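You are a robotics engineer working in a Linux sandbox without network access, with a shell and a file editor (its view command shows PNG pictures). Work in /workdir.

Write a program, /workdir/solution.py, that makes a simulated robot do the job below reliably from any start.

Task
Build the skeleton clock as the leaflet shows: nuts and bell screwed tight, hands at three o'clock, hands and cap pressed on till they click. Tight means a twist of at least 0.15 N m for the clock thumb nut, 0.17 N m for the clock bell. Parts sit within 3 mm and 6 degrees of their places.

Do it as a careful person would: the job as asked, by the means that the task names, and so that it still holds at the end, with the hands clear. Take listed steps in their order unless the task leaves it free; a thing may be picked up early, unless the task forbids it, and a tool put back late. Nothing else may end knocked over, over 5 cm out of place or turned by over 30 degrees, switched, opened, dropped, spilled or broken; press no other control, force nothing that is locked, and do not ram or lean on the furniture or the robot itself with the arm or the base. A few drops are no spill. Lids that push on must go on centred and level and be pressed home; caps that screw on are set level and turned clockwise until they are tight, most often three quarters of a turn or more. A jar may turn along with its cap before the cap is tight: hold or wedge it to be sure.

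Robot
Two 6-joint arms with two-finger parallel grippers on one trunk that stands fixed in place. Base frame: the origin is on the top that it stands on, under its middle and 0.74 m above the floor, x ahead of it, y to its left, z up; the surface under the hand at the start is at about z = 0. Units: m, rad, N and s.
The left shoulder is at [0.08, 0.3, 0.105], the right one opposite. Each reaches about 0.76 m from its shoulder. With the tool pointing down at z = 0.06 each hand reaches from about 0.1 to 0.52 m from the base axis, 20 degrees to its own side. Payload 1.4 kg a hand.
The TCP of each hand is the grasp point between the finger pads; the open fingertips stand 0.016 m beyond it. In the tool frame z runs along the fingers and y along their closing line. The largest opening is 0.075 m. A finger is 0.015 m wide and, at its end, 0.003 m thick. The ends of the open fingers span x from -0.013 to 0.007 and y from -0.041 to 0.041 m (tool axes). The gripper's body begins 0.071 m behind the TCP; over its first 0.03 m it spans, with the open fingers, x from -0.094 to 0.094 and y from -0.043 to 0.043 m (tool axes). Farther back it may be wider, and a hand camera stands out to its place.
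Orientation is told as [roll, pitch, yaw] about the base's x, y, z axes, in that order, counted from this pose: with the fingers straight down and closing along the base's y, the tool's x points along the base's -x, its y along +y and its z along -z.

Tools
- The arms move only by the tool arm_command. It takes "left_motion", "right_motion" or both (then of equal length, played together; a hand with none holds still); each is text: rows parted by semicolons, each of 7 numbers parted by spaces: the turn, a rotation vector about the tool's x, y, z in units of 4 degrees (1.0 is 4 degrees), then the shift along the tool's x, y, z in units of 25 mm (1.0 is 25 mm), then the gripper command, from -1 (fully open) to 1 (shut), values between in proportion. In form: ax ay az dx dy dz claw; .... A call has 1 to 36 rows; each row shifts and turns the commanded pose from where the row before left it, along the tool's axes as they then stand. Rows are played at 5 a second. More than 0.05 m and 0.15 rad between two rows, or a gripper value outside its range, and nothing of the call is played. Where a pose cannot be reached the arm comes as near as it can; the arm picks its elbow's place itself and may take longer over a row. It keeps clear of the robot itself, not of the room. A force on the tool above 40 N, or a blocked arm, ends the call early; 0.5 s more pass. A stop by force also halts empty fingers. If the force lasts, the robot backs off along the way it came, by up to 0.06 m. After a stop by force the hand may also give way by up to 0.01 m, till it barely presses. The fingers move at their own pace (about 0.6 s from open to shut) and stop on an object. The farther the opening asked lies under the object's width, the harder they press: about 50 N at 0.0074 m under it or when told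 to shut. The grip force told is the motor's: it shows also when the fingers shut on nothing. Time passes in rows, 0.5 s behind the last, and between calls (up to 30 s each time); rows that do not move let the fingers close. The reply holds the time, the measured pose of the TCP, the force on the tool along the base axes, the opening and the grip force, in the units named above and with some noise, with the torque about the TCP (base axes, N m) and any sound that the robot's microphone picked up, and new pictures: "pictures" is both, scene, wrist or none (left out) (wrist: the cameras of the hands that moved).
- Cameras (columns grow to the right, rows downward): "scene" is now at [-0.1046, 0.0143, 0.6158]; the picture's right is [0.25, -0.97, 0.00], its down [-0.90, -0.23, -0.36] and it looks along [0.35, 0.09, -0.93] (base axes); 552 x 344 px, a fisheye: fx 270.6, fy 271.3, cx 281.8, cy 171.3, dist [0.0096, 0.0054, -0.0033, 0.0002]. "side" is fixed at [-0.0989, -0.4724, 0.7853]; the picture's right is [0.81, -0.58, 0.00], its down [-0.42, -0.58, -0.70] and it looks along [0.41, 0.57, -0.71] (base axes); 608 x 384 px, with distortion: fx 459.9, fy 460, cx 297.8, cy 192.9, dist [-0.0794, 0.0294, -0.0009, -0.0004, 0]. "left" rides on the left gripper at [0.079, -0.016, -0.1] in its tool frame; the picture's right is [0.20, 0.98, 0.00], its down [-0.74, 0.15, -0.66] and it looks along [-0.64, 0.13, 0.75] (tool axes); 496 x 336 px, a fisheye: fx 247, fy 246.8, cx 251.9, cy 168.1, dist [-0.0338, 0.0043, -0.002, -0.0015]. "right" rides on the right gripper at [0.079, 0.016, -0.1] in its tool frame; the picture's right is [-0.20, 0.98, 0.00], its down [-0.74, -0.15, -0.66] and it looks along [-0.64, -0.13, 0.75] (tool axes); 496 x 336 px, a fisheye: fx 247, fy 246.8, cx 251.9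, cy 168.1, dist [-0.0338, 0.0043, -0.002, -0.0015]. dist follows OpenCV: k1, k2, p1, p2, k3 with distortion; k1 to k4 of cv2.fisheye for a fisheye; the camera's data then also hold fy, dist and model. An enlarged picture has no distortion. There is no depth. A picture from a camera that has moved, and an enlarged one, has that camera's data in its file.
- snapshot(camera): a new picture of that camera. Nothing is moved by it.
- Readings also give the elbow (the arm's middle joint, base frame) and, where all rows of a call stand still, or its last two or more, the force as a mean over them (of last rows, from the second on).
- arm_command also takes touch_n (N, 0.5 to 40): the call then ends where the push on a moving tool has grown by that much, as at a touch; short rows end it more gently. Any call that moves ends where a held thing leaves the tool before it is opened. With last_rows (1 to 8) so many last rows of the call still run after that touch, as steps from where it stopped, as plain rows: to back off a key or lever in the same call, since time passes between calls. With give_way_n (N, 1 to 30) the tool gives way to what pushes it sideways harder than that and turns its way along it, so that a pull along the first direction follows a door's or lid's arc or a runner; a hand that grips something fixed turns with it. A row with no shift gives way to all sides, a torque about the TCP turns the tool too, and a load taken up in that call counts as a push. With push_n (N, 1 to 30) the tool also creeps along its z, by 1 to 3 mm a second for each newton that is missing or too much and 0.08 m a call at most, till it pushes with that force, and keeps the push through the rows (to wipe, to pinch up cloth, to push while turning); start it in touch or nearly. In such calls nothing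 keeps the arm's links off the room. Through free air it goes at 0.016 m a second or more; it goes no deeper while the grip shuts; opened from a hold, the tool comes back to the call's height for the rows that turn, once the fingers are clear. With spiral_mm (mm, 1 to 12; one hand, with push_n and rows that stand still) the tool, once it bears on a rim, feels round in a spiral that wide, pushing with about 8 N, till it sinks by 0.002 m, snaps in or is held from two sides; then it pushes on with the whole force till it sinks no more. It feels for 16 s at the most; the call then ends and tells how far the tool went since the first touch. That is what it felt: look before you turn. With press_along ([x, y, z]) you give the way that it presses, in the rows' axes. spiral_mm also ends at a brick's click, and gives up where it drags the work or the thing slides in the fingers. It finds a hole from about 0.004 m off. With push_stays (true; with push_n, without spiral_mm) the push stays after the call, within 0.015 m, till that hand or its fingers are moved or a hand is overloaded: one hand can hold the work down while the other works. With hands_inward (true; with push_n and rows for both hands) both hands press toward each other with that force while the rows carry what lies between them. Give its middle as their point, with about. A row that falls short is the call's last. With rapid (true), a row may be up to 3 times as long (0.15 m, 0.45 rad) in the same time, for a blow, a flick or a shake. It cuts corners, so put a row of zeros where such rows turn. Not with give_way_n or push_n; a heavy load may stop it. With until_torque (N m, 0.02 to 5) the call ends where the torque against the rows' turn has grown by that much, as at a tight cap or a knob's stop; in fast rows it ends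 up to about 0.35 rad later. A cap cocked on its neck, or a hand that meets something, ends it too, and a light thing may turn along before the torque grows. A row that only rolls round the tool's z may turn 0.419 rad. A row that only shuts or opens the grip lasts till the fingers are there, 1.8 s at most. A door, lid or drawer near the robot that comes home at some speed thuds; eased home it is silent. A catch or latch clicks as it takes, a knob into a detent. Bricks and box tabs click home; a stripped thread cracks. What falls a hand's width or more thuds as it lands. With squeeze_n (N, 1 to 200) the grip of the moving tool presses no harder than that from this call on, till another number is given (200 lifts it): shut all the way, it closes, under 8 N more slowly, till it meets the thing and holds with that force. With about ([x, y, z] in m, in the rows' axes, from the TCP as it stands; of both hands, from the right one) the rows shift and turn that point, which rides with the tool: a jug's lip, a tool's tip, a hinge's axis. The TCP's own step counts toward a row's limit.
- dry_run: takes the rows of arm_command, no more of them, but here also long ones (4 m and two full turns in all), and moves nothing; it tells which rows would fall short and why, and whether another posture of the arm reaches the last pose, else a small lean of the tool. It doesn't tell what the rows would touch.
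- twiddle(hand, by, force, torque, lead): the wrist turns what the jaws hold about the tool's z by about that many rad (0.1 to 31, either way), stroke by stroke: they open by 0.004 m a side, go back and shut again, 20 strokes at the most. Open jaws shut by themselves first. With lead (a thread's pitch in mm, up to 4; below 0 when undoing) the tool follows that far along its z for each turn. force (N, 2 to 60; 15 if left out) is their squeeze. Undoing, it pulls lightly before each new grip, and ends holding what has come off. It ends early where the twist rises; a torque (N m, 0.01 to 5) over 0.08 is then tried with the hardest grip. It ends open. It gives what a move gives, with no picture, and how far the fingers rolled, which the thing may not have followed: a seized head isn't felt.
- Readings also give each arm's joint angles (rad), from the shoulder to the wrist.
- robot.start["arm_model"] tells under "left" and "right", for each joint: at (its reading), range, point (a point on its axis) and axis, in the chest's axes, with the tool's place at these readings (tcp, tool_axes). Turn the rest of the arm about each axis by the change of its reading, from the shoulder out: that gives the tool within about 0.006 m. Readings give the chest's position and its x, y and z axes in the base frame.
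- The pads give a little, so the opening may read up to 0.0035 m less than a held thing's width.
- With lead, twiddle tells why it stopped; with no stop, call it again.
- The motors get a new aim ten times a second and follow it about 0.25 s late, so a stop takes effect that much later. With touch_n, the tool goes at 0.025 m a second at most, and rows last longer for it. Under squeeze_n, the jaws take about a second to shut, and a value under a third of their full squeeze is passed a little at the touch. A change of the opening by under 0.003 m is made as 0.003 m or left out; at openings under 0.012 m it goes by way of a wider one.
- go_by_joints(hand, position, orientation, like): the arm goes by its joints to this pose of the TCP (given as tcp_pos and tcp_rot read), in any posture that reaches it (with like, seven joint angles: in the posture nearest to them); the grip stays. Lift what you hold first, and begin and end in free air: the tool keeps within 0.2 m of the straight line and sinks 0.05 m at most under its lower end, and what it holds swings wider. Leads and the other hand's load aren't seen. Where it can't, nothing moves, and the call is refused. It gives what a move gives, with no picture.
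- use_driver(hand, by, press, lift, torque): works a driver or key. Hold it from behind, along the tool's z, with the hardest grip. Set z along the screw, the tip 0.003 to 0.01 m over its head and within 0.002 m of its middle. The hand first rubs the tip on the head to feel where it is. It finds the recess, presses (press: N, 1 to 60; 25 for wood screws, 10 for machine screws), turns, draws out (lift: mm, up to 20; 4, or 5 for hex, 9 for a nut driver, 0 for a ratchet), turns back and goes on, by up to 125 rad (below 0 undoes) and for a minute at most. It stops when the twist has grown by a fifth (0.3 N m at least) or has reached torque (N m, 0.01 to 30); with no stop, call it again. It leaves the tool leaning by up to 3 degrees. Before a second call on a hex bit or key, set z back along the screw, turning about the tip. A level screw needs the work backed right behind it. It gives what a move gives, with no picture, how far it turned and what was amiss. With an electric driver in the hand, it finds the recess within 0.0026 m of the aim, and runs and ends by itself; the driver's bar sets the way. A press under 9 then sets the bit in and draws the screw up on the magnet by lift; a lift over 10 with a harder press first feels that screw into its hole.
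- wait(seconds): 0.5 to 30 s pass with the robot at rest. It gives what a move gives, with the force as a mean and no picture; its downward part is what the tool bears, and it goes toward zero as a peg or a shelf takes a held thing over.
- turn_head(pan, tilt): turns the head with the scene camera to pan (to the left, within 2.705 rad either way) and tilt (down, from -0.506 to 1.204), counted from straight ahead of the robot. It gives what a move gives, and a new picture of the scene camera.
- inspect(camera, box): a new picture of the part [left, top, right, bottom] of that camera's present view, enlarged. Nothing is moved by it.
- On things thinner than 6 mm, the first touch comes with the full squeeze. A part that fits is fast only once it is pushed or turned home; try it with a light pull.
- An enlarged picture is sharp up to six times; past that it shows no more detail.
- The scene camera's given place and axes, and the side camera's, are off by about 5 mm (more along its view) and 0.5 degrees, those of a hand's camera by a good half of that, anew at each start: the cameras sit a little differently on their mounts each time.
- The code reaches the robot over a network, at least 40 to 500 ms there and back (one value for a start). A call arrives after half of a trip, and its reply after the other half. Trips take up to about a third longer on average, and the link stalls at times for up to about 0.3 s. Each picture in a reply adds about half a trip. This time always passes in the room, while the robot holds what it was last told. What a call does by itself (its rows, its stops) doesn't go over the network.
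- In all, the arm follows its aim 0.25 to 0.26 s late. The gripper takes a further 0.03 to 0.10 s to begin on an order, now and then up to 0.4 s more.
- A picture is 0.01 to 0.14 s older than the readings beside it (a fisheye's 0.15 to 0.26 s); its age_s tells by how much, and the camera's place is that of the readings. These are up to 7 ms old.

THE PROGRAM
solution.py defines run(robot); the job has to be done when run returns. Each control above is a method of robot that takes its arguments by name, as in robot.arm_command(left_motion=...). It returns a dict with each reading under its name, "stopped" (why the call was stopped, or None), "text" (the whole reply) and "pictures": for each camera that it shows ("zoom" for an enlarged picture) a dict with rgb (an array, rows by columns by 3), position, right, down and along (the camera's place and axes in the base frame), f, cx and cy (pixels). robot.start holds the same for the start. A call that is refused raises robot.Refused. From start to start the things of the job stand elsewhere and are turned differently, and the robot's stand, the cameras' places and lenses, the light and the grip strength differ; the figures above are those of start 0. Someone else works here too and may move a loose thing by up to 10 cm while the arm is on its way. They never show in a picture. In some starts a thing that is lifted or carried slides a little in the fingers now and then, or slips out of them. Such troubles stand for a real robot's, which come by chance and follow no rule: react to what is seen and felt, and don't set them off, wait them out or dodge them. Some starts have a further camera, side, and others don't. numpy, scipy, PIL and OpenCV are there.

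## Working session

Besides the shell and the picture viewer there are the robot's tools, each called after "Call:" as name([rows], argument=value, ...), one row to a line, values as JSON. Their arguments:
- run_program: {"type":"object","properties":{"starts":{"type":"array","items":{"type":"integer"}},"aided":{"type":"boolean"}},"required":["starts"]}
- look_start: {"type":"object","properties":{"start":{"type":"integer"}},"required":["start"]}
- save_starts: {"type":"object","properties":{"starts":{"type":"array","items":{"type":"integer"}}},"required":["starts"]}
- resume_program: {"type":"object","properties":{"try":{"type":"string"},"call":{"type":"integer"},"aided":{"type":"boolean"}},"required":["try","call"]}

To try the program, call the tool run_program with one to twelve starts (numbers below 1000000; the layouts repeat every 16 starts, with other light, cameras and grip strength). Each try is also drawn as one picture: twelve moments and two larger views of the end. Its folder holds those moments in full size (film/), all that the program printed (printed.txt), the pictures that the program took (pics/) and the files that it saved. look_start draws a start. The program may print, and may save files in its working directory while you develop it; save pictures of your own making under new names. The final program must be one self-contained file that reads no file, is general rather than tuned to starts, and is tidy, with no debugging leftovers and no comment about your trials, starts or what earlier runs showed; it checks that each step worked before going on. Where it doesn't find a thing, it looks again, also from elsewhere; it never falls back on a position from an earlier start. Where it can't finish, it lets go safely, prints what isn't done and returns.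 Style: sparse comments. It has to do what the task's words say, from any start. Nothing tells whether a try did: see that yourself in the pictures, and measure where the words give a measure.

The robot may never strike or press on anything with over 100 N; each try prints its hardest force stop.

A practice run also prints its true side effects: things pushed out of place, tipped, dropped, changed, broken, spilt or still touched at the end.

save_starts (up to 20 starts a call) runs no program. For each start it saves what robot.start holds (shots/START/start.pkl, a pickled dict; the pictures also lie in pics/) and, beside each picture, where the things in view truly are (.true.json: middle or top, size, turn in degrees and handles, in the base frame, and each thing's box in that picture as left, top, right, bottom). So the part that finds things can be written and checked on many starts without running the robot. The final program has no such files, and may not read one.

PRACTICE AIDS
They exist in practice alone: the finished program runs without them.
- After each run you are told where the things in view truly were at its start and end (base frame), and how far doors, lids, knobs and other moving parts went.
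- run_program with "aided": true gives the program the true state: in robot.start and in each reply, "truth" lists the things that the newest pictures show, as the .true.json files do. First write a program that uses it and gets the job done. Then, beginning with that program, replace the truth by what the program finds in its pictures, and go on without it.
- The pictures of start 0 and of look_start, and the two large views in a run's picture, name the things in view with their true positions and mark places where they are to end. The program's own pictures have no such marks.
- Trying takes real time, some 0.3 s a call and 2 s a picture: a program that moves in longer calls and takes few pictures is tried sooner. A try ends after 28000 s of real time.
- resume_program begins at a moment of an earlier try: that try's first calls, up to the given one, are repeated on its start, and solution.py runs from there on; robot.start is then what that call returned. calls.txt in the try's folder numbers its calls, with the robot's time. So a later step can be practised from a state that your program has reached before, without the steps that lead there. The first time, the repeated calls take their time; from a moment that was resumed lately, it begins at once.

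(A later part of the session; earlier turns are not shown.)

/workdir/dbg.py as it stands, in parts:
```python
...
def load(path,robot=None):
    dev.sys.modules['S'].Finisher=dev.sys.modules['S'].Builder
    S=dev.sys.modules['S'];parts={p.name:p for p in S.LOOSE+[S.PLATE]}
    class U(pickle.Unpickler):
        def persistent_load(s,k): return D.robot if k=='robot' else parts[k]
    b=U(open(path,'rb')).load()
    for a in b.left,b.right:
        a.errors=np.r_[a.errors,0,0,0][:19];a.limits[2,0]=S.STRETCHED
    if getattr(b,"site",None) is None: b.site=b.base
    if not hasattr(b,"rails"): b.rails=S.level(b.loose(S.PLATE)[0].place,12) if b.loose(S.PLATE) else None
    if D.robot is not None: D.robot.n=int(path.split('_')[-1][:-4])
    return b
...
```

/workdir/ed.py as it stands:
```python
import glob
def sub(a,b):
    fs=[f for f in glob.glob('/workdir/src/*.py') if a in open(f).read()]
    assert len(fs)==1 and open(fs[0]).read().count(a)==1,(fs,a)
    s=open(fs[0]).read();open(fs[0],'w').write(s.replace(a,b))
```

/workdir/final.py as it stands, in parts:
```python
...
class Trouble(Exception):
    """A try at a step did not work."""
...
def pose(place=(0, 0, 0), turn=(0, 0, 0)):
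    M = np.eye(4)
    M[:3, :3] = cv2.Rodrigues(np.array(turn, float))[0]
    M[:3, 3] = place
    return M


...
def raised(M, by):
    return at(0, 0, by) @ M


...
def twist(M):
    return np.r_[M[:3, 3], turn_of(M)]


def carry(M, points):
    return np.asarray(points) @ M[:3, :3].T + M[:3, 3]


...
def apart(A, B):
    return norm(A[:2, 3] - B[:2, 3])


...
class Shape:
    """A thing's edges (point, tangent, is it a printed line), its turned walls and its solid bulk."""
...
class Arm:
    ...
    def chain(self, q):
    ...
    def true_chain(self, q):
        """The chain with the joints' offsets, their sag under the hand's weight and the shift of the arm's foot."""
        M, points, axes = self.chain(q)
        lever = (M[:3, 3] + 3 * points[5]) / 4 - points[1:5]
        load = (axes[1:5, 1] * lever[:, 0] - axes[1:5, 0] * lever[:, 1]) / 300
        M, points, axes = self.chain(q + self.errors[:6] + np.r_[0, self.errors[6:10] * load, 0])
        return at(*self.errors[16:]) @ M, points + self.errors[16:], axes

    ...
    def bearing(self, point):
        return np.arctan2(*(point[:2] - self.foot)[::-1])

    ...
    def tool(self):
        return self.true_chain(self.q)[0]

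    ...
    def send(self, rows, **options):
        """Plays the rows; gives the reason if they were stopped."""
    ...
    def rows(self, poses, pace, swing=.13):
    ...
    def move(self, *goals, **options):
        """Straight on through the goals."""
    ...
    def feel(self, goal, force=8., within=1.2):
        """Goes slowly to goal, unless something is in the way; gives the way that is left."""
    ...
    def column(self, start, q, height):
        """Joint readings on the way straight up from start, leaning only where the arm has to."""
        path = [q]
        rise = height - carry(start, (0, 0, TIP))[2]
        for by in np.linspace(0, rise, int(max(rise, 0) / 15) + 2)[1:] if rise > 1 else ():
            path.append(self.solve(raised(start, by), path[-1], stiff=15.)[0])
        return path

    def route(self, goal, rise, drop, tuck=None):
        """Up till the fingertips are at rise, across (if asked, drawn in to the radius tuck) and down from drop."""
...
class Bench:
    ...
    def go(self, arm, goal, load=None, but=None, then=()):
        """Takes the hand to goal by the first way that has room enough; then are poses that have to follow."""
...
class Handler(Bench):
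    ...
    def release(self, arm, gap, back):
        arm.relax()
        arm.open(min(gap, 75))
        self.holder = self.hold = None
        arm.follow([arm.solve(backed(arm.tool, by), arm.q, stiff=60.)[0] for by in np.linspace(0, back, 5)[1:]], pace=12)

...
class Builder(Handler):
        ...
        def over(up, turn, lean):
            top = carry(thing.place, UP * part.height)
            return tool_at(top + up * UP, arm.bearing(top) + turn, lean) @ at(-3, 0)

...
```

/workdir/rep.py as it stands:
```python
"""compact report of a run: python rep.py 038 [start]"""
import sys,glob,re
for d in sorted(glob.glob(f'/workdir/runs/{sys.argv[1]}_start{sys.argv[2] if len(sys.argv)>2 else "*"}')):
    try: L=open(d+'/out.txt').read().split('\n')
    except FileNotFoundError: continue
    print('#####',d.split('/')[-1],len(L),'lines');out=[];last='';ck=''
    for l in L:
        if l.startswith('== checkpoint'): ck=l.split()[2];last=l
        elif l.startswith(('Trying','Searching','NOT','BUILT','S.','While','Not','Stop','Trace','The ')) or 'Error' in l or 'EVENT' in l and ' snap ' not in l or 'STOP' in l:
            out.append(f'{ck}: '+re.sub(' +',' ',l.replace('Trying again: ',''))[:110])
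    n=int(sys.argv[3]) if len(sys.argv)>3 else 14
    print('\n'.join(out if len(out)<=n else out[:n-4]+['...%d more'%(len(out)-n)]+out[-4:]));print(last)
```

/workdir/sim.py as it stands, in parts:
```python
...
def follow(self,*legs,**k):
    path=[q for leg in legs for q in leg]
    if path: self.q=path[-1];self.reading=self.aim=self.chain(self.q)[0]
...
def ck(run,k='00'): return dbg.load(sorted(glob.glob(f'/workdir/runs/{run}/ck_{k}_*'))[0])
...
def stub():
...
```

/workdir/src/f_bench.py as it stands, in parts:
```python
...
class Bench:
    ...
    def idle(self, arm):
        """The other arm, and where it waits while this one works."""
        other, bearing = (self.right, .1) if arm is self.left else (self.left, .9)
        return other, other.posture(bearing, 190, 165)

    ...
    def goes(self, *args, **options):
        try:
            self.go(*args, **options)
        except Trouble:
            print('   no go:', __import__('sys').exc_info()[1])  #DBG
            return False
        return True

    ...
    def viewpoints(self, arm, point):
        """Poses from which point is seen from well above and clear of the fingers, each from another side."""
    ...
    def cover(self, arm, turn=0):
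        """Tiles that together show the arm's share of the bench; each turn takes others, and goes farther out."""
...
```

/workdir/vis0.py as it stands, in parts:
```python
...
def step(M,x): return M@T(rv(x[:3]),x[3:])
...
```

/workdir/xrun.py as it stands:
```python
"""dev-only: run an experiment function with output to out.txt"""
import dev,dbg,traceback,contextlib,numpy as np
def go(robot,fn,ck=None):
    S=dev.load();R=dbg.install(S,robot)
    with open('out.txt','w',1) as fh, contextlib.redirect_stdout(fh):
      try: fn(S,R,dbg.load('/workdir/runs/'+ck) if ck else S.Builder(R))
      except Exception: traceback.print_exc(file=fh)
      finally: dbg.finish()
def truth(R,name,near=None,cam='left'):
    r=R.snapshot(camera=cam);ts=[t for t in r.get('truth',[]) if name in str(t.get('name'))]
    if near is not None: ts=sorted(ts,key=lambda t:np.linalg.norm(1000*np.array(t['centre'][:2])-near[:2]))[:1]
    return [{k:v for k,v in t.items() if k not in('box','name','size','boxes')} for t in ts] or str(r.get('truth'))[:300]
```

```bash
cd /workdir && export OMP_NUM_THREADS=1 OPENBLAS_NUM_THREADS=1; python - <<'E'
from ed import sub
sub('''    def feel(self, goal, force=8., within=1.2):
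        """Goes slowly to goal, unless something is in the way; gives the way that is left."""
        way = goal[:3, 3] - self.tool[:3, 3]
        left, stalls = norm(way), 0
        way = way / left
        while left > within and stalls < 2:
            stopped = self.move(goal, pace=5, touch_n=force)
            before, left = left, (goal[:3, 3] - self.tool[:3, 3]) @ way
            stalls += (1 + bool(stopped)) * (left > before - .8)
        return left

    def relax(self):
        """Takes the strain out of the arm."""
        step, self.aim = inv(self.aim) @ self.reading, self.reading
        if norm(step[:3, 3]) > 1.5:
            self.send([self.row(step)])
''','''    def feel(self, goal, force=8., within=1.2, early=2.5):
        """Goes slowly to goal, unless something is in the way; gives the way that is left.
        A stop more than early before the goal may be the joints' friction, so it goes on once with more force."""
        way = goal[:3, 3] - self.tool[:3, 3]
        left, stalls, harder = norm(way), 0, 1.
        way = way / left
        while left > within and stalls < 2:
            stopped = self.move(goal, pace=5, touch_n=force * harder)
            before, left = left, (goal[:3, 3] - self.tool[:3, 3]) @ way
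            if stopped and left > max(early, before - 3) and harder == 1:
                harder = 1.8
            else:
                stalls += (1 + bool(stopped)) * (left > before - .8)
        return left

    def relax(self):
        """Takes the strain out of the arm."""
        if norm((self.aim - self.reading)[:3, 3]) > 1.5:
            rows, self.aim = self.rows([self.aim, self.reading], 40), self.reading
            self.send(rows)

    def hang_free(self):
        """Corrects the reckoned aim by the reading, from which it cannot be far in free air."""
        lag = np.clip(twist(inv(self.reading) @ self.aim), -self.LAG, self.LAG)
        self.aim = self.reading @ pose(lag[:3], lag[3:])

    def lift(self, by, pace):
        self.follow(self.column(self.tool, self.q, carry(self.tool, TIP * UP)[2] + by)[1:], pace=pace)
''')
sub('''    DOUBT = np.r_[''','''    LAG = np.array([2, 2, 2, .008, .008, .012])
    DOUBT = np.r_[''')
sub("""        arm.follow(arm.column(arm.tool, arm.q, carry(arm.tool, TIP * UP)[2] + 30)[1:], pace=12)
""","""        arm.lift(30, 12)
""")
sub("""            arm.follow(arm.column(arm.tool, arm.q, carry(arm.tool, TIP * UP)[2] + lift)[1:], pace=8)
""","""            arm.lift(lift, 8)
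""")
sub("""        arm.move(over(5, *way), pace=3, fine=False)
        self.release(arm, 24, 40)
""","""        arm.lift(20, 4)
        arm.hang_free()
        self.release(arm, 24, 30)
""")
sub("arm.feel(raised(goal, -4) @ inv(self.hold), 5)","arm.feel(raised(goal, -4) @ inv(self.hold), 5, early=7)")
sub("arm.feel(raised(goal, max(rise - 8, -1.5)) @ inv(self.hold), 6, 2)","arm.feel(raised(goal, max(rise - 8, -1.5)) @ inv(self.hold), 6, 2, 9)")
sub("arm.feel(raised(goal, end) @ inv(self.hold), 8, 2) < 3","arm.feel(raised(goal, end) @ inv(self.hold), 8, 2, np.inf) < 3")
sub("arm.feel(over(-2, *way), 5)","arm.feel(over(-2, *way), 5, early=4)")
sub("arm.feel(at(*48 * push) @ tool, 12, 4)","arm.feel(at(*48 * push) @ tool, 12, 4, 35)")
sub('''    def route(self, goal, rise, drop, tuck=None):
        """Up till the fingertips are at rise, across (if asked, drawn in to the radius tuck) and down from drop."""''','''    def route(self, goal, rise, drop, tuck=None, swing=1.2):
        """Up till the fingertips are at rise, across and down from drop. If asked, the hand goes across
        drawn in to the radius tuck, and is drawn in no more than swing toward the other arm."""''')
sub("self.bearing(self.chain(q)[0][:3, 3]), 1.2) for q in stops]","self.bearing(self.chain(q)[0][:3, 3]), swing) for q in stops]")
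sub('''        for rise, drop, tuck in ((75, 75, None), (75, 130, None), (130, 75, None), (130, 130, None), (135, 135, 300), (130, 75, 280), (75, 130, 280),
                                 (150, 150, 200), (75, 75, 260), (130, 0, 240), (0, 130, 240), (0, 0, None)):
            legs = arm.route(goal, rise + hang, drop + hang, tuck)
''','''        arm.hang_free()
        for rise, drop, *tuck in ROUTES:
            legs = arm.route(goal, rise + hang, drop + hang, *tuck)
''')
sub('''PEGS = Shape()''','''ROUTES = [(75, 75), (75, 130), (130, 75), (130, 130), (135, 135, 300), (130, 75, 280), (75, 130, 280), (150, 150, 200),
          (75, 75, 260), (130, 0, 240), (0, 130, 240), (130, 130, 180, 3), (90, 90, 160, 3), (0, 0)]
PEGS = Shape()''')
E
cat > a7.py <<'E'
import sim,pickle,numpy as np,sys,io,contextlib
S=sim.S;sim.stub()
S.Arm.allows=lambda self,path:min(map(self.elbow_room,path))>8
def one(a):
    run,turn=a;b=sim.ck(run);out=[];n=0
    def view(arm,point,radius,skip=0):
        nonlocal n
        for goal in S.islice(b.viewpoints(arm,point),skip,None):
            with contextlib.redirect_stdout(io.StringIO()):
                if b.goes(arm,goal):
                    q=arm.q;n+=1
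                    if not b.goes(arm,b.idle(b.idle(arm)[0])[1]): out.append('%s %s %s'%(arm.side,point.round(),q.round(2)))
                    arm.q=q
                    class P: visible=staticmethod(lambda s:np.ones(len(s),bool))
                    return P
    b.view=view
    for arm in b.left,b.right:
        b.use(arm);list(b.cover(arm,turn))
    return run,turn,n,out
from multiprocessing import Pool
for r in Pool(2).map(one,[(r,t) for r in ('047_start80','047_start82','044_start77') for t in (0,1,2)],1): print(r)
E
timeout 560 python a7.py
```

```text
('047_start80', 0, 47, [])
('047_start80', 1, 54, [])
('047_start80', 2, 46, [])
('047_start82', 0, 45, [])
('047_start82', 1, 48, [])
('047_start82', 2, 43, [])
('044_start77', 0, 48, ['right [597. -64.  15.] [0.46 0.44 1.22 1.22 1.88 0.84]'])
('044_start77', 1, 50, [])
('044_start77', 2, 45, [])
```

```bash
cd /workdir && export OMP_NUM_THREADS=1 OPENBLAS_NUM_THREADS=1; python - <<'E'
from ed import sub
sub('''    def route(self, goal, rise, drop, tuck=None, swing=1.2):
        """Up till''','''    def route(self, q, goal, rise, drop, tuck=None, swing=1.2):
        """From q up till''')
sub("up, down = self.column(self.tool, self.q, rise), self.column(goal","up, down = self.column(self.true_chain(q)[0], q, rise), self.column(goal")
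sub('''        for rise, drop, *tuck in ROUTES:
            legs = arm.route(goal, rise + hang, drop + hang, *tuck)
''','''        for back, (rise, drop, *tuck) in product(([], arm.trail[::-1]), ROUTES):
            legs = back, *arm.route([arm.q, *back][-1], goal, rise + hang, drop + hang, *tuck)
''')
sub('''"""Takes the hand to goal by the first way that has room enough; then are poses that have to follow."""''',
'''"""Takes the hand to goal by the first way that has room enough, if need be first back the way it came;
        then are poses that have to follow."""''')
sub('''        stopped = arm.follow(*legs, fine=False)
''','''        arm.trail = [[arm.q, *legs[0]][-1], *sum(legs[1:], [])]
        stopped = arm.follow(*legs, fine=False)
''')
sub("self.claw, self.grey, self.clicked, self.fingertips = -1., None, False, (-1., None)","self.claw, self.grey, self.clicked, self.fingertips, self.trail = -1., None, False, (-1., None), []")
sub('''        if apart(other.tool, parked) > 30:
            self.go(other, parked)
''','''        if apart(other.tool, parked) > 30 and not any(self.goes(other, parked) for _ in range(3)):
            raise Trouble(f'the {other.side} arm does not get out of the way')
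''')
sub("""            print('   STOP', (rise, drop, tuck)""","""            if 'inject' not in stopped and 'left the' not in stopped: print('   STOP', len(legs[0]), (rise, drop, tuck)""")
E
sed -i 's/a.errors=np.r_\[a.errors,0,0,0\]\[:19\];/a.trail=getattr(a,"trail",[]);a.errors=np.r_[a.errors,0,0,0][:19];/' dbg.py
sed -i "s/for r in ('047_start80','047_start82','044_start77') for t in (0,1,2)/for r in ('044_start77','044_start76') for t in (0,)/" a7.py; timeout 560 python a7.py; python build.py; timeout 400 python sim.py 047_start80 047_start82
```

```text
('044_start77', 0, 48, [])
('044_start76', 0, 45, [])
undefined set()
unused set()
unused attrs {'reply', 'force'}
final.py 2072 lines; longest 145
047_start80 bar:L.10/.99 | bra:L.18/.93 | cop:L.10/.93 | esc:L.10/.89 | anc:L.10/.99 | pil:L.18/.84 | pil:L.18/.95 | pil:L.10/.97 | pil:L.32/.73 | fro:L.18/.86 | thu:L.10/.98 sw35 | thu:L-.05/.92 sw35 | thu:R-.05/.99 put L-.05/.93 sw35 | thu:R-.05/.96 put L-.05/.93 sw35 | bel:L.18/.95 sw35 sw14 | dia:R.40/.99 put L.10/.93 | hou:L-.20/.74 | min:R.10/.96 put L.18/.66 | cap:Trying again: there is no way to take the cap. R-.65/.08 put L.10/.78
047_start82 bar:L-.05/.93 | bra:L.40/.78 | cop:L.10/.93 | esc:L.25/.92 | anc:L.18/1.00 | pil:L.18/.95 | pil:L.18/.95 | pil:L.18/1.00 | pil:L.32/.96 | fro:L.10/.96 | thu:L-.20/.72 sw35 | thu:L.10/.93 sw35 | thu:L.10/.94 sw35 | thu:L.10/.94 sw35 | bel:L.40/.95 sw35 sw14 | dia:L.55/.74 | hou:L.10/.42 | min:L.10/.43 | cap:L-.20/.94
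```

```bash
cd /workdir && cat solution.py | head -4 && ls runs | tail -6 && grep -n "ROUTES\|hang_free" src/*.py | cut -c1-120
```

```text
import sys; sys.path.insert(0,'/workdir')
import xrun,dbg,numpy as np
CK={};STEPS=range(19);P=.15;SCREW=False;LIMIT=2000
def main(S,R,b):
045_start77
046_start76
047_start80
047_start81
047_start82
047_start83
src/e_arm.py:212:    def hang_free(self):
src/f_bench.py:9:ROUTES = [(75, 75), (75, 130), (130, 75), (130, 130), (135, 135, 300), (130, 75, 280), (75, 130, 280), 
src/f_bench.py:76:        arm.hang_free()
src/f_bench.py:77:        for back, (rise, drop, *tuck) in product(([], arm.trail[::-1]), ROUTES):
src/h_build.py:216:        arm.hang_free()
```

Call:
run_program(starts=[97,99,84,85], aided=true)

```text
start 97: the program ran to its end; ended at 2336 s after 1274 calls; force stops 0; side effects: none; picture: runs/048_start97/film.png
truly, at the start (base frame, m): spring barrel middle [0.391, 0.449, 0.018], turned -68.0 degrees; large brass wheel middle [0.473, 0.346, 0.017], turned 117.0 degrees; copper wheel middle [0.5, 0.552, 0.019], turned 25.0 degrees; steel escape wheel middle [0.056, 0.441, 0.021], turned -34.0 degrees; blue anchor middle [0.274, 0.414, 0.031], turned -64.0 degrees; clock pillar middle [0.417, 0.523, 0.032], turned -146.0 degrees; clock pillar middle [0.462, 0.42, 0.022], turned -85.0 degrees; clock pillar middle [0.133, 0.589, 0.022], turned -105.0 degrees; clock pillar middle [0.357, 0.346, 0.032], turned -78.0 degrees; front plate middle [0.405, -0.009, 0.014], turned -80.0 degrees; enamel clock face middle [0.43, -0.199, 0.015], turned -102.0 degrees; clock thumb nut middle [0.159, 0.108, 0.007], turned 180.0 degrees; clock thumb nut middle [0.146, 0.01, 0.007], turned -115.0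 degrees; clock thumb nut middle [0.154, -0.037, 0.007], turned 11.0 degrees; clock thumb nut middle [0.24, -0.042, 0.007], turned -111.0 degrees; short hour hand middle [0.236, -0.18, 0.005], turned -76.0 degrees
truly, at the end (base frame, m): spring barrel middle [0.252, 0.18, 0.033], turned 26.0 degrees; large brass wheel middle [0.295, 0.18, 0.042], turned -7.0 degrees; copper wheel middle [0.322, 0.153, 0.044], turned -127.0 degrees; steel escape wheel middle [0.344, 0.18, 0.046], turned 161.0 degrees; blue anchor middle [0.367, 0.18, 0.046], turned -90.0 degrees; clock pillar middle [0.23, 0.235, 0.047], turned 107.0 degrees; clock pillar middle [0.23, 0.125, 0.047], turned 140.0 degrees; clock pillar middle [0.38, 0.125, 0.047], turned 117.0 degrees; clock pillar middle [0.38, 0.235, 0.047], turned 161.0 degrees; front plate middle [0.305, 0.18, 0.071], turned -90.0 degrees; enamel clock face middle [0.295, 0.181, 0.075], turned -90.0 degrees; clock thumb nut middle [0.38, 0.125, 0.085], turned -61.0 degrees; clock thumb nut middle [0.38, 0.235, 0.085], turned -126.0 degrees; clock thumb nut middle [0.23, 0.125, 0.085], turned 104.0 degrees; clock thumb nut middle [0.23, 0.235, 0.085], turned -124.0 degrees; short hour hand middle [0.295, 0.169, 0.088], turned -88.0 degrees

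start 99: the program ran to its end; ended at 3964 s after 2002 calls; force stops 0; side effects: none; picture: runs/048_start99/film.png
truly, at the start (base frame, m): spring barrel middle [0.363, 0.442, 0.018], turned 140.0 degrees; large brass wheel middle [0.446, 0.336, 0.027], turned -58.0 degrees; copper wheel middle [0.158, 0.318, 0.019], turned 79.0 degrees; steel escape wheel middle [0.178, 0.513, 0.021], turned -100.0 degrees; blue anchor middle [0.118, 0.182, 0.021], turned 65.0 degrees; clock pillar middle [0.252, 0.34, 0.032], turned -96.0 degrees; clock pillar middle [0.439, 0.254, 0.022], turned -130.0 degrees; clock pillar middle [0.343, 0.35, 0.032], turned -69.0 degrees; clock pillar middle [0.343, 0.27, 0.008], turned 0.0 degrees; front plate middle [0.356, -0.048, 0.014], turned -94.0 degrees; enamel clock face middle [0.431, -0.261, 0.01], turned -172.0 degrees; clock thumb nut middle [0.22, -0.031, 0.007], turned 130.0 degrees; clock thumb nut middle [0.057, 0.079, 0.007], turned 124.0 degrees; clock thumb nut middle [0.228, -0.196, 0.007], turned -115.0 degrees; clock thumb nut middle [0.116, -0.159, 0.007], turned -32.0 degrees; short hour hand middle [0.212, -0.08, 0.005], turned 12.0 degrees
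truly, at the end (base frame, m): spring barrel middle [0.252, 0.131, 0.033], turned -41.0 degrees; large brass wheel middle [0.295, 0.13, 0.042], turned -179.0 degrees; copper wheel middle [0.322, 0.103, 0.044], turned -111.0 degrees; steel escape wheel middle [0.343, 0.13, 0.046], turned 80.0 degrees; blue anchor middle [0.368, 0.13, 0.046], turned -90.0 degrees; clock pillar middle [0.38, 0.075, 0.047], turned -172.0 degrees; clock pillar middle [0.23, 0.075, 0.047], turned 91.0 degrees; clock pillar middle [0.38, 0.185, 0.047], turned -159.0 degrees; clock pillar middle [0.23, 0.185, 0.047], turned -112.0 degrees; front plate middle [0.28, -0.02, 0.017], turned -136.0 degrees; enamel clock face middle [0.295, 0.13, 0.064], turned -90.0 degrees; clock thumb nut middle [0.38, 0.185, 0.085], turned -75.0 degrees; clock thumb nut middle [0.38, 0.075, 0.085], turned -160.0 degrees; clock thumb nut middle [0.23, 0.185, 0.085], turned -115.0 degrees; clock thumb nut middle [0.23, 0.075, 0.085], turned -97.0 degrees; short hour hand middle [0.211, -0.08, 0.005], turned 12.0 degrees

start 84: the program ran to its end; ended at 2612 s after 1409 calls; force stops 0; side effects: none; picture: runs/048_start84/film.png
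truly, at the start (base frame, m): spring barrel middle [0.466, 0.549, 0.008], turned -134.0 degrees; large brass wheel middle [0.071, 0.131, 0.017], turned -91.0 degrees; copper wheel middle [0.245, 0.428, 0.029], turned -79.0 degrees; steel escape wheel middle [0.244, 0.344, 0.031], turned -173.0 degrees; blue anchor middle [0.488, 0.402, 0.021], turned -163.0 degrees; clock pillar middle [0.374, 0.415, 0.032], turned -134.0 degrees; clock pillar middle [0.124, 0.416, 0.022], turned 125.0 degrees; clock pillar middle [0.227, 0.284, 0.032], turned -46.0 degrees; clock pillar middle [0.195, 0.538, 0.022], turned -9.0 degrees; front plate middle [0.402, -0.056, 0.014], turned -85.0 degrees; enamel clock face middle [0.418, -0.23, 0.015], turned -75.0 degrees; clock thumb nut middle [0.261, 0.011, 0.007], turned -77.0 degrees; clock thumb nut middle [0.197, -0.074, 0.007], turned 118.0 degrees; clock thumb nut middle [0.222, -0.126, 0.007], turned 64.0 degrees; clock thumb nut middle [0.047, -0.126, 0.007], turned -112.0 degrees; short hour hand middle [0.301, -0.228, 0.005], turned -87.0 degrees
truly, at the end (base frame, m): spring barrel middle [0.252, 0.13, 0.033], turned 18.0 degrees; large brass wheel middle [0.295, 0.13, 0.042], turned 13.0 degrees; copper wheel middle [0.322, 0.103, 0.044], turned -51.0 degrees; steel escape wheel middle [0.344, 0.13, 0.046], turned 95.0 degrees; blue anchor middle [0.412, 0.15, 0.035], turned -51.0 degrees; clock pillar middle [0.23, 0.185, 0.047], turned 156.0 degrees; clock pillar middle [0.38, 0.075, 0.047], turned 3.0 degrees; clock pillar middle [0.38, 0.185, 0.047], turned -106.0 degrees; clock pillar middle [0.23, 0.075, 0.047], turned -174.0 degrees; front plate middle [0.305, 0.13, 0.071], turned -90.0 degrees; enamel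 clock face middle [0.294, 0.131, 0.075], turned -90.0 degrees; clock thumb nut middle [0.38, 0.075, 0.085], turned -108.0 degrees; clock thumb nut middle [0.38, 0.185, 0.085], turned -169.0 degrees; clock thumb nut middle [0.23, 0.185, 0.085], turned 123.0 degrees; clock thumb nut middle [0.23, 0.075, 0.085], turned 111.0 degrees; short hour hand middle [0.295, 0.119, 0.088], turned -90.0 degrees

start 85: the program ran to its end; ended at 3532 s after 1749 calls; force stops 0; side effects: none; picture: runs/048_start85/film.png
truly, at the start (base frame, m): spring barrel middle [0.274, 0.519, 0.008], turned 80.0 degrees; large brass wheel middle [0.174, 0.284, 0.017], turned -20.0 degrees; copper wheel middle [0.122, 0.411, 0.019], turned -8.0 degrees; steel escape wheel middle [0.539, 0.474, 0.021], turned 23.0 degrees; blue anchor middle [0.277, 0.368, 0.031], turned -56.0 degrees; clock pillar middle [0.349, 0.59, 0.022], turned -111.0 degrees; clock pillar middle [0.353, 0.409, 0.032], turned -94.0 degrees; clock pillar middle [0.437, 0.302, 0.032], turned -4.0 degrees; clock pillar middle [0.381, 0.541, 0.022], turned -10.0 degrees; front plate middle [0.38, -0.055, 0.014], turned -90.0 degrees; enamel clock face middle [0.424, -0.231, 0.015], turned -102.0 degrees; clock thumb nut middle [0.094, 0.131, 0.007], turned 161.0 degrees; clock thumb nut middle [0.174, -0.079, 0.007], turned 45.0 degrees; clock thumb nut middle [0.204, -0.139, 0.007], turned -9.0 degrees; clock thumb nut middle [0.144, -0.13, 0.007], turned 125.0 degrees; short hour hand middle [0.206, -0.209, 0.005], turned -109.0 degrees
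truly, at the end (base frame, m): spring barrel middle [0.252, 0.13, 0.033], turned -9.0 degrees; large brass wheel middle [0.295, 0.13, 0.042], turned 39.0 degrees; copper wheel middle [0.322, 0.103, 0.044], turned -129.0 degrees; steel escape wheel middle [0.344, 0.13, 0.046], turned -37.0 degrees; blue anchor middle [0.368, 0.13, 0.046], turned -91.0 degrees; clock pillar middle [0.23, 0.185, 0.047], turned -127.0 degrees; clock pillar middle [0.38, 0.075, 0.047], turned -110.0 degrees; clock pillar middle [0.38, 0.185, 0.047], turned -80.0 degrees; clock pillar middle [0.23, 0.075, 0.047], turned -115.0 degrees; front plate middle [0.304, 0.13, 0.071], turned -90.0 degrees; enamel clock face middle [0.294, 0.13, 0.075], turned -90.0 degrees; clock thumb nut middle [0.38, 0.075, 0.085], turned 173.0 degrees; clock thumb nut middle [0.38, 0.185, 0.085], turned 89.0 degrees; clock thumb nut middle [0.23, 0.185, 0.085], turned -51.0 degrees; clock thumb nut middle [0.23, 0.075, 0.085], turned -11.0 degrees; short hour hand middle [0.296, 0.119, 0.088], turned -87.0 degrees
S:541: RuntimeWarning: divide by zero encountered in divide
```

```bash
cd /workdir && sed -i "s/ or 'STOP' in l:/ or '  STOP' in l:/; s/out.append(f'{ck}: '/if 'injected drop' in l or 'left the tool; the commanded pose is now the measured one.' in l or 'thud [' in re.sub(' +',' ',l): continue\n            out.append(f'{ck}: '/" rep.py && python rep.py 048 '*' 36
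```

```text
##### 048_start84 776 lines
00: the barrel is not where it was.
04:  EVENT INJECTED drop at row 15 of 22 [375. 127. 135.] None
04: Searching for the anchor.
04: Searching for the anchor.
04: Searching for the anchor.
04: Searching for the anchor.
04: Searching for the anchor.
04: Searching for the anchor.
04: Stopped the anchor is not to be found
18:  EVENT INJECTED drop at row 7 of 32 [128. 38. 129.] None
19: NOT BUILT
== checkpoint 19 1408 t=2606 cpu=685
##### 048_start85 976 lines
:  EVENT 156 None stopped in row 10 (right hand): the arm was blocked (forearm on the robot's body [ -25. -165. 
:  STOP 0 (130, 130, []) -11.0 q [ 1.81 -0.19 1.97 1.5 1.37 0.44] elbow 30.0 tip [ -33. -152. 129.] goal [ 2.82 
00:  EVENT INJECTED drop at row 5 of 44 [283. 527. 155.] None
15:  EVENT INJECTED drop at row 5 of 20 [339. -98. 90.] None
17:  EVENT 1131 pop [301. 139. 140.]
18: Searching for the cap.
18: Searching for the cap.
18: Searching for the cap.
18: Searching for the cap.
18: Searching for the cap.
18: Searching for the cap.
18: Stopped the cap is not to be found
19: NOT BUILT
== checkpoint 19 1748 t=3391 cpu=734
##### 048_start97 871 lines
00:  EVENT INJECTED drop at row 28 of 48 [240. 199. 157.] None
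02:  EVENT INJECTED drop at row 5 of 21 [516. 400. 118.] None
02:  EVENT 342 None stopped in row 5 (left hand): the held thing left the tool; the commanded pose i [596. 531. 14
05: the pillar is not where it was.
12:  EVENT 793 None stopped in row 5 (left hand): the held thing left the tool; the commanded pose i [155. -44. 55
12: the thumb nut has slipped from the fingers.
12:  EVENT INJECTED drop at row 5 of 26 [198. 1. 95.] None
15:  EVENT 954 None stopped in row 5 (right hand): the held thing left the tool; the commanded pose [ 429. -198. 6
15: the dial has slipped from the fingers.
19: BUILT
== checkpoint 19 1273 t=2329 cpu=373
##### 048_start99 1028 lines
08: Searching for the pillar.
08: something is in the way by the pillar.
08:  EVENT INJECTED drop at row 5 of 12 [153. 57. 49.] None
08: there is no clear way.
08: something is in the way by the pillar.
08: something is in the way by the pillar.
08:  EVENT INJECTED drop at row 7 of 12 [157. 55. 21.] None
08: something is in the way by the pillar.
08: something is in the way by the pillar.
08: something is in the way by the pillar.
08: there is no clear way.
08: something is in the way by the pillar.
08: something is in the way by the pillar.
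08: something is in the way by the pillar.
08: there is no clear way.
08:  EVENT INJECTED drop at row 3 of 23 [161. 535. 114.] None
09:  EVENT INJECTED drop at row 7 of 15 [297. 132. 132.] None
09: there is no way to take the front plate.
09: there is no way to take the front plate.
09: there is no way to take the front plate.
09: there is no way to take the front plate.
09: there is no way to take the front plate.
09: there is no way to take the front plate.
09: there is no way to take the front plate.
09: there is no way to take the front plate.
09: there is no way to take the front plate.
09: there is no way to take the front plate.
09: there is no way to take the front plate.
09: there is no way to take the front plate.
09: there is no way to take the front plate.
09: there is no way to take the front plate.
09: there is no way to take the front plate.
...14 more
15: RuntimeError: call limit
15: Traceback (most recent call last):
15:  if R.n>limit: raise RuntimeError('call limit')
15: RuntimeError: call limit
== checkpoint 15 1702 t=3249 cpu=930
```

```bash
cd /workdir && f=runs/048_start85/out.txt; sed -n 1,200p $f | awk '/checkpoint 00/{exit}1' | cut -c1-420 | grep -v examine | tail -8; awk '/checkpoint 17/,/checkpoint 18/' $f | cut -c1-170 | grep -v 'base\|_hold' | tail -22; awk '/checkpoint 18/,/checkpoint 19/' $f | cut -c1-120 | head -30; cat ex.py
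```

```text
calibrated left 9 spread 0.88 tips 0.96 [-0.5 -0.1 -0.2 -1.  -0.9 -1.  -0.1 -0.1  0.5  0.5  0.9 -1.1 -0.  -0.1  0.1  0.7 -1.1  0.1 -0.5] [-16.    2.   -2.7]
overlook 0.89 [369.6 -53.   14.7] -0.27
   0106_plate front  0.90/736 [0.2 -0.5 2.8 -0.5 -0.0 0.3] tilt1
calibrated right 7 spread 0.77 tips 0.96 [ 0.1 -0.3 -0.2 -0.5  0.9  0.5  0.  -0.1  0.4  0.4  0.  -0.3  0.6 -0.2  0.2  0.6 -0.7  0.5  0.1] [-10.5   7.1   0.5]
   EVENT 156 None stopped in row 10 (right hand): the arm was blocked (forearm on the robot's body [ -25. -165.  146.]
   STOP 0 (130, 130, []) -11.0 q [ 1.81 -0.19  1.97  1.5   1.37  0.44] elbow 30.0 tip [ -33. -152.  129.] goal [ 2.82 -0.01  2.11  1.38  1.34  0.54] least 16 [[0.0668, -0.329, 0.364]]
   no go: stopped in row 10 (right hand): the arm was blocked (forearm on the robot's body); the commanded pose is now the measured one
anc0.81(278,372) bar0.93(269,518) bel0.85(614,378) bra0.85(168,284) cap0.94(97,-152) cop0.98(118,408) dia0.93(422,-231) esc0.98(536,475) fro0.90(369,-53) hou0.88(210,-196) min0.90(286,-159) pil0.87(377,541) pil0.87(349,411) pil0.86(436,304) pil0.85(345,589) thu0.82(96,129) thu0.81(202,-136) thu0.78(171,-77) thu0.75(141,-127)
   1129_locate minute 0.74/231 [0.2 0.3 -0.0 -0.0 0.1 0.1] tilt0
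   1130 shut tip [295.3 131.5 95.8] lag [-2.8 -2.4 0.7] F [2.8 -2.1 5.7] M [0.10 -0.03 -0.05] gap 14.1 
   EVENT 1131 pop  [301. 139. 140.]
   miss [-2.05  2.4  28.36] [ 0.72 -0.    3.74]
   miss [-1.52 -0.94 22.91] [-0.2  -0.41 -0.52]
   miss [-0.12 -1.19 21.84] [-0.17 -0.2  -0.24]
   miss [ 0.41  0.5  21.65] [-0.27 -0.22  1.1 ]
   miss [ 0.4   0.17 20.14] [-0.14  0.44 -0.01]
   miss [ 0.37 -0.01  9.37] [ 0.26  0.36 -0.13]
   1145 entered 9.6 tip [294.9 131.5 106.6] lag [-0.1 -0.2 0.0] F [4.8 -2.7 2.2] M [-0.05 0.00 0.00] gap 13.8 stopped in row 4 (left hand): the force 
   miss [0.46 0.26 0.45] [-0.1  -0.03 -0.41]
   1151_seated minute 0.79/223 [0.8 0.1 0.1 -0.8 -0.5 -0.5] tilt1
   1154_locate minute 0.81/196 [0.2 0.4 -0.3 0.6 0.4 0.1] tilt0
   1156_locate minute 0.77/179 [0.4 -0.3 -1.0 -0.1 0.1 0.2] tilt0
   1161 pressed 10 None tip [297.0 131.7 103.6] lag [-1.1 -0.4 -1.9] F [0.8 -0.7 11.6] M [-0.07 -0.01 0.03] gap 7.6 
   1162 pressed 15 None tip [297.0 131.8 103.3] lag [-1.2 -0.5 -2.2] F [0.4 -0.7 16.4] M [-0.12 -0.04 0.05] gap 7.6 
   1163 pressed 20 None tip [296.9 131.9 103.1] lag [-1.5 -0.5 -2.5] F [-0.1 -0.4 20.7] M [-0.11 -0.03 0.06] gap 7.6 
   1164 pressed 25 None tip [296.2 132.2 99.4] lag [-3.0 -0.3 -5.9] F [-0.8 -0.1 23.7] M [-0.18 -0.10 0.04] gap 7.6 
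   EVENT 1165 snap  [298. 143. 112.]
   1165 pressed 30 snap tip [295.9 132.3 98.0] lag [-3.7 -0.1 -7.3] F [-1.1 -0.5 30.2] M [-0.24 -0.20 0.03] gap 7.6 
   1171_seated minute 0.68/220 [0.8 -0.3 -0.0 0.1 0.0 -1.4] tilt0
== checkpoint 18 1171 t=2070 cpu=332
== checkpoint 18 1171 t=2070 cpu=332
plan cap [  98. -153.    6.] 0.94 tilt 2 merit 0.18
   bare [100.   5.   0.] 613 0.0
pick right cap [  98. -153.    6.] tilt 2 waist 0 lean -0.05 merit 0.97
   1179_locate cap 0.84/123 [-1.1 1.2 4.4 1.2 -1.4 -0.0] tilt0
   1181_locate cap 0.80/123 [-0.4 0.6 0.5 0.0 0.0 -0.0] tilt0
   1185_locate cap 0.87/123 [-0.0 -0.0 0.2 -0.1 -0.1 -0.0] tilt0
   1187 shut tip [95.3 -151.0 5.2] lag [-1.1 0.3 -0.2] F [-1.1 -3.6 -0.3] M [0.01 0.06 0.02] gap 12.5 
   1189_hold cap 0.91/46 [0.3 0.3 -0.1 -0.1 0.0 -0.0] tilt0
put [100.   5.   0.] tilt 0 lean -0.02 merit 0.90
   1191_hold cap 0.95/46 [-0.2 0.3 -0.2 -0.2 0.0 -0.0] tilt1
   1194 set down tip [98.3 3.6 5.7] lag [0.0 0.0 0.0] F [-2.1 -5.9 -0.5] M [0.06 -0.04 -0.01] gap 12.5 stopped in row 3 
   1197_locate cap 0.78/123 [1.0 0.5 -0.3 0.3 0.1 0.0] tilt0
plan cap [101.   2.  12.] 1.0 tilt 0 merit 0.6
pick left cap [101.   2.  12.] tilt 0 waist 0 lean 0.25 merit 0.89
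   1203_locate cap 0.87/124 [5.5 -1.3 0.0 0.0 -0.2 0.0] tilt0
   1207_locate cap 0.83/124 [-0.2 -0.5 0.7 0.0 0.2 -0.0] tilt0
   1212_locate cap 0.73/124 [0.3 -0.9 -0.0 -0.0 -0.1 0.0] tilt0
   1214 shut tip [98.7 -3.0 7.4] lag [-2.2 3.8 -4.8] F [0.2 0.4 0.2] M [0.03 0.02 0.01] gap 12.9 
   1216_hold cap 0.84/52 [-0.9 -0.9 -1.9 0.1 -0.3 -0.0] tilt1
   1219_hold cap 0.85/52 [1.1 1.3 1.2 0.2 0.1 0.0] tilt1
   1220_base  0.63/2040 [0.5 2.4 0.3 0.2 0.1 0.4] tilt0
   1220_hold cap 0.79/52 [-0.7 -1.7 -1.9 0.0 0.3 0.0] tilt1
   miss [ 2.17  3.52 19.58] [ 0.96  0.14 -0.64]
   1222_base  0.64/1958 [-0.1 1.5 -0.1 0.2 0.3 0.2] tilt0
   1222_hold cap 0.77/53 [-0.5 -1.2 -1.1 0.0 0.3 0.0] tilt1
   miss [ 1.33 -1.46 14.07] [-1.1  -0.04  1.56]
   1224_base  0.65/1953 [-0.2 1.5 0.0 0.2 0.3 0.2] tilt0
   1224_hold cap 0.79/54 [-0.6 -1.3 -1.4 -0.2 0.0 0.0] tilt0
   miss [ 0.02  0.05 10.57] [ 0.09  0.15 -0.01]
"""montage of logged fits: ex.py out run:call[:name] ..."""
import sys,pickle,dev,cv2,numpy as np,mont
S=dev.load();P={p.name:p for p in S.LOOSE+[S.PLATE]}
def pic(e):
    p=S.Picture(dict(rgb=cv2.imdecode(e['png'],1),f=e['f'],cx=e['cx'],cy=e['cy']),e['camera'],[(S.Gripper(e['gap']),e['tool'])] if e['tool'] is not None else []);p.grey=e['grey'];return p
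def ents(a):
    r,n,*k=a.split(':');return [e for e in pickle.load(open(f'runs/{r}/fits.pkl','rb')) if e['n']==int(n) and (not k or e['name']==k[0])]
if __name__=='__main__':
    ims=[]
    for a in sys.argv[3:]:
        for e in ents(a):
            p=pic(e);part=P.get(e['part'])
            im=dev.draw(p,[(part.shape if part else S.base_shape(),e['pose'])],gamma=.75)
            if part and part.reach<30:
                c=p.pixels(S.carry(S.inv(p.camera)@e['pose'],[0,0,part.height/2])).astype(int);h=int((part.reach+12)*p.f/np.linalg.norm(e['pose'][:3,3]-p.camera[:3,3]))
                c=c.clip(h,p.size-h);im=im[max(c[1]-h,0):c[1]+h,max(c[0]-h,0):c[0]+h]
            ims.append(im)
    mont.mont(ims,sys.argv[1],int(sys.argv[2]),260)
```

View /workdir/runs/048_start85/film.png

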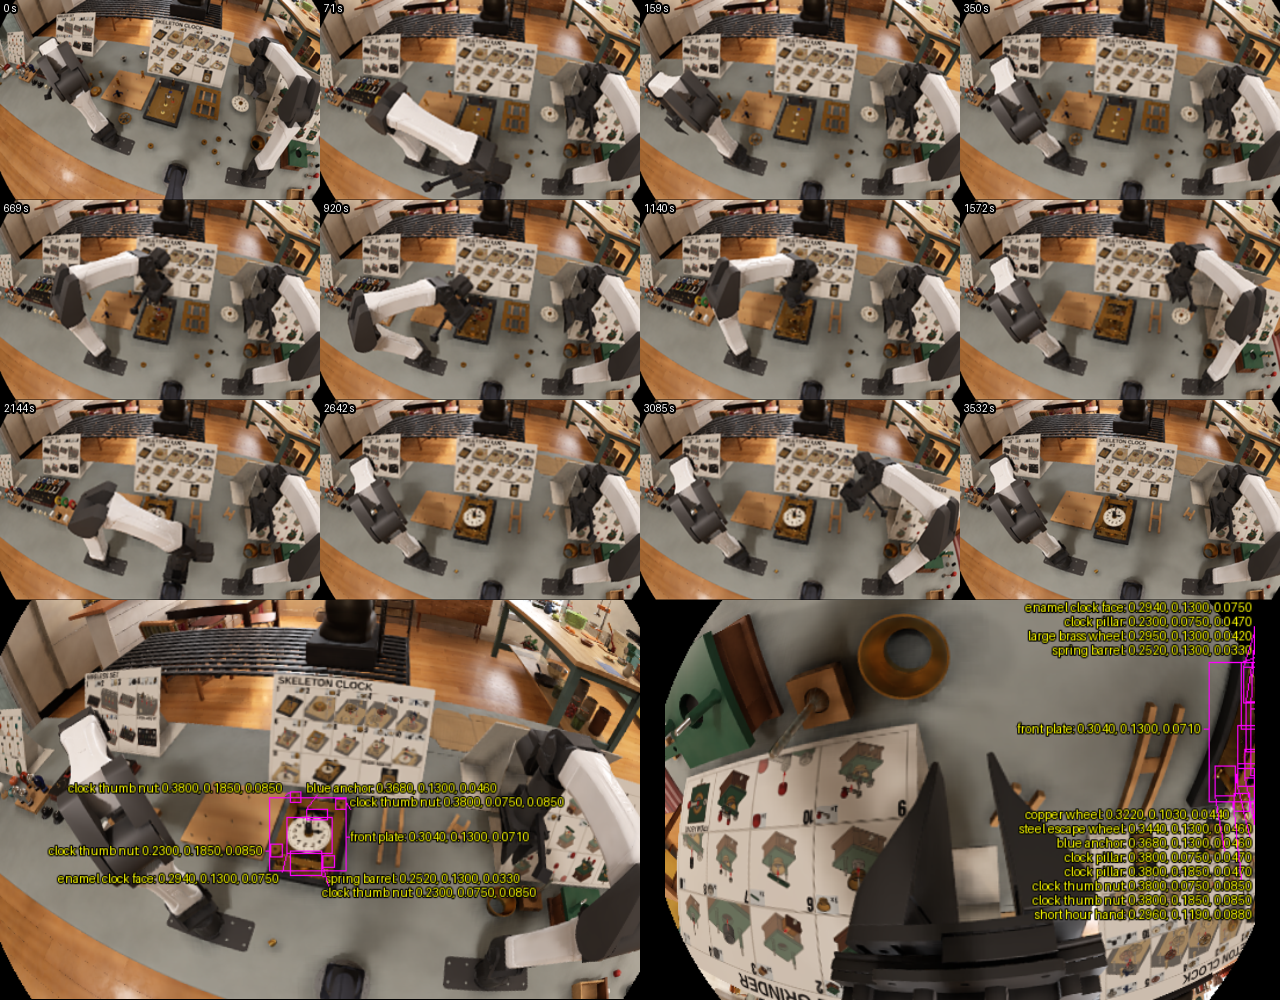

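```bash
cd /workdir && export OMP_NUM_THREADS=1 OPENBLAS_NUM_THREADS=1; f=runs/048_start85/out.txt; awk '/checkpoint 18/,/checkpoint 19/' $f | cut -c1-160 | tail -n +31 | uniq | head -60; awk '/checkpoint 17/,/checkpoint 18/' $f | cut -c1-170 | grep -v 'base\|_hold' | head -40 | tail -24
```

```text
   1227_base  0.64/1892 [0.1 1.4 0.3 0.2 0.2 0.2] tilt0
   1227_hold cap 0.85/55 [-0.8 -1.7 -1.7 -0.1 0.1 0.0] tilt0
   miss [0.51 0.84 4.85] [-0.04  0.22 -0.07]
   1227 entered 4.1 tip [294.3 132.1 113.7] lag [-0.2 -0.2 0.3] F [-0.0 -0.4 8.2] M [0.01 -0.02 0.02] gap 12.8 stopped in row 3 (left hand): the force 
   1230_base  0.62/2242 [-0.2 1.3 0.2 0.2 -0.0 0.0] tilt0
   1231_seated cap 0.30/123 [0.1 0.6 -1.1 0.3 0.0 0.0] tilt0
   1233_base  0.64/2108 [0.1 1.8 0.1 0.0 -0.2 -0.0] tilt0
   1234_seated cap 0.23/122 [-0.3 0.0 -0.0 -0.1 0.1 0.0] tilt0
   1236_base  0.65/1917 [1.2 2.2 -0.3 0.1 -0.3 0.1] tilt0
   1237_seated cap 0.26/123 [-0.1 -0.4 3.7 0.6 0.7 0.0] tilt1
   1239_base  0.67/2333 [-0.5 0.6 0.5 -0.4 -0.1 -0.1] tilt0
   1240_seated cap 0.27/123 [-0.4 0.9 0.6 -0.7 1.2 0.0] tilt2
   1270_examine cap 0.35/0 [-5.5 -11.7 -0.2 -5.7 -1.2 0.0] tilt110
Searching for the cap.
   1282_examine cap 0.50/0 [4.7 3.1 -6.0 17.2 2.9 44.3] tilt18
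   1356_examine cap 0.32/0 [2.9 -2.7 -5.1 -0.9 -0.3 0.0] tilt1
   1367_examine cap 0.50/0 [-3.4 14.2 2.8 48.6 1.9 4.2] tilt88
Searching for the cap.
   1408_examine cap 0.21/0 [1.4 3.5 0.7 -10.4 -0.9 -0.0] tilt56
   1414_examine cap 0.41/0 [2.7 -0.5 -5.8 39.8 29.5 38.1] tilt78
   1420_examine cap 0.34/0 [0.0 1.3 0.3 4.3 -2.4 0.0] tilt91
Searching for the cap.
   1460_examine cap 0.41/0 [1.1 3.6 -5.8 55.5 -2.3 -7.2] tilt90
   no go: there is no clear way
   1528_examine cap 0.38/0 [1.9 -1.0 17.5 -3.5 -165.2 68.8] tilt118
   1535_examine cap 0.10/0 [-1.2 1.1 -7.0 0.2 -1.0 -0.0] tilt41
   1542_examine cap 0.27/0 [7.4 -10.9 -5.9 3.9 -9.4 0.0] tilt49
Searching for the cap.
   1580_examine cap 0.38/0 [0.9 -11.4 1.3 -10.3 0.2 0.0] tilt107
   1586_examine cap 0.31/0 [-4.8 -6.1 -6.3 3.5 -1.4 0.0] tilt90
Searching for the cap.
   1661_examine cap 0.46/0 [-3.4 -1.2 -1.2 -0.8 3.0 -0.1] tilt92
   no go: there is no clear way
   1685_examine cap 0.03/0 [0.7 11.4 1.3 -1.3 -2.2 0.0] tilt57
   1691_examine cap 0.09/0 [0.5 10.1 4.8 -178.7 -0.0 4.8] tilt71
   1697_examine cap 0.28/0 [-6.0 -14.1 0.3 -3.6 0.1 -0.0] tilt65
Searching for the cap.
   1718_examine cap 0.28/0 [6.0 -2.5 -7.0 5.9 1.5 0.0] tilt6
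   1736_examine cap -0.10/0 [-9.6 5.3 8.0 -2.6 0.9 -0.0] tilt26
   1742_examine cap 0.23/0 [4.8 -3.2 -6.1 1.9 -0.9 0.0] tilt4
   1748_examine cap 0.39/0 [0.6 2.4 2.8 -77.7 -66.2 74.3] tilt92
Stopped the cap is not to be found
== checkpoint 19 1748 t=3391 cpu=734
   1044_locate minute 0.70/231 [-0.1 -0.3 1.2 0.0 0.1 0.2] tilt0
   1048_locate minute 0.68/228 [-0.2 0.8 -0.2 -0.1 -0.0 0.3] tilt0
   1049 shut tip [131.2 -3.1 8.6] lag [-0.8 -0.1 -0.9] F [-1.0 5.2 1.1] M [-0.10 0.06 -0.08] gap 14.3 
   miss [ 2.24 -1.24 28.98] [-0.01  0.13 -0.68]
   miss [-2.43  2.68 23.28] [ 0.3  -0.54  1.45]
   miss [-0.14 -0.67 22.16] [-0.12 -0.    0.35]
   miss [-0.27 -0.12 19.86] [0.2  0.12 0.02]
   miss [ 0.07 -0.28 11.58] [-0.13 -0.25  2.28]
   1063 entered 7.4 tip [294.2 132.1 109.9] lag [0.0 -1.7 1.8] F [0.5 -1.1 2.6] M [0.07 0.05 0.05] gap 13.7 
   miss [0.67 0.2  0.08] [ 0.08 -0.38  2.48]
   1070_seated minute 0.75/224 [0.5 -0.1 0.7 -0.1 -0.3 7.9] tilt0
plan minute hand [294. 132. 100.] 1.0 tilt 0 merit 0.69
pick left minute hand [294. 132. 100.] tilt 0 waist 0 lean 0.25 merit 0.98
   1073_locate minute 0.77/234 [0.8 -0.6 -0.9 0.1 0.2 -0.0] tilt0
   1076_locate minute 0.80/231 [0.6 1.0 0.1 0.0 0.0 0.4] tilt0
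   1081_locate minute 0.83/229 [-0.8 -1.2 0.1 0.0 0.1 -0.3] tilt0
   1083 shut tip [296.6 131.5 98.8] lag [0.7 -2.4 1.2] F [2.0 -2.0 3.9] M [0.05 -0.02 0.07] gap 13.9 
   miss [ 0.48  1.73 29.03] [ 0.64 -0.46 -2.18]
   miss [-0.94 -1.03 23.74] [-0.32  0.34 -1.35]
   miss [ 0.96  0.39 21.4 ] [ 0.04 -0.59 -0.23]
   miss [-0.1  -0.23 20.68] [-0.11  1.02  0.  ]
   miss [0.87 0.01 9.27] [-0.81  0.19  0.84]
   1096 entered 9.7 tip [295.7 131.0 108.0] lag [-0.0 -0.1 -0.1] F [4.7 -3.1 1.8] M [-0.04 -0.06 -0.03] gap 13.8 stopped in row 4 (left hand): the force 
   miss [ 0.11 -0.19  0.94] [-0.23 -1.08  0.04]
```

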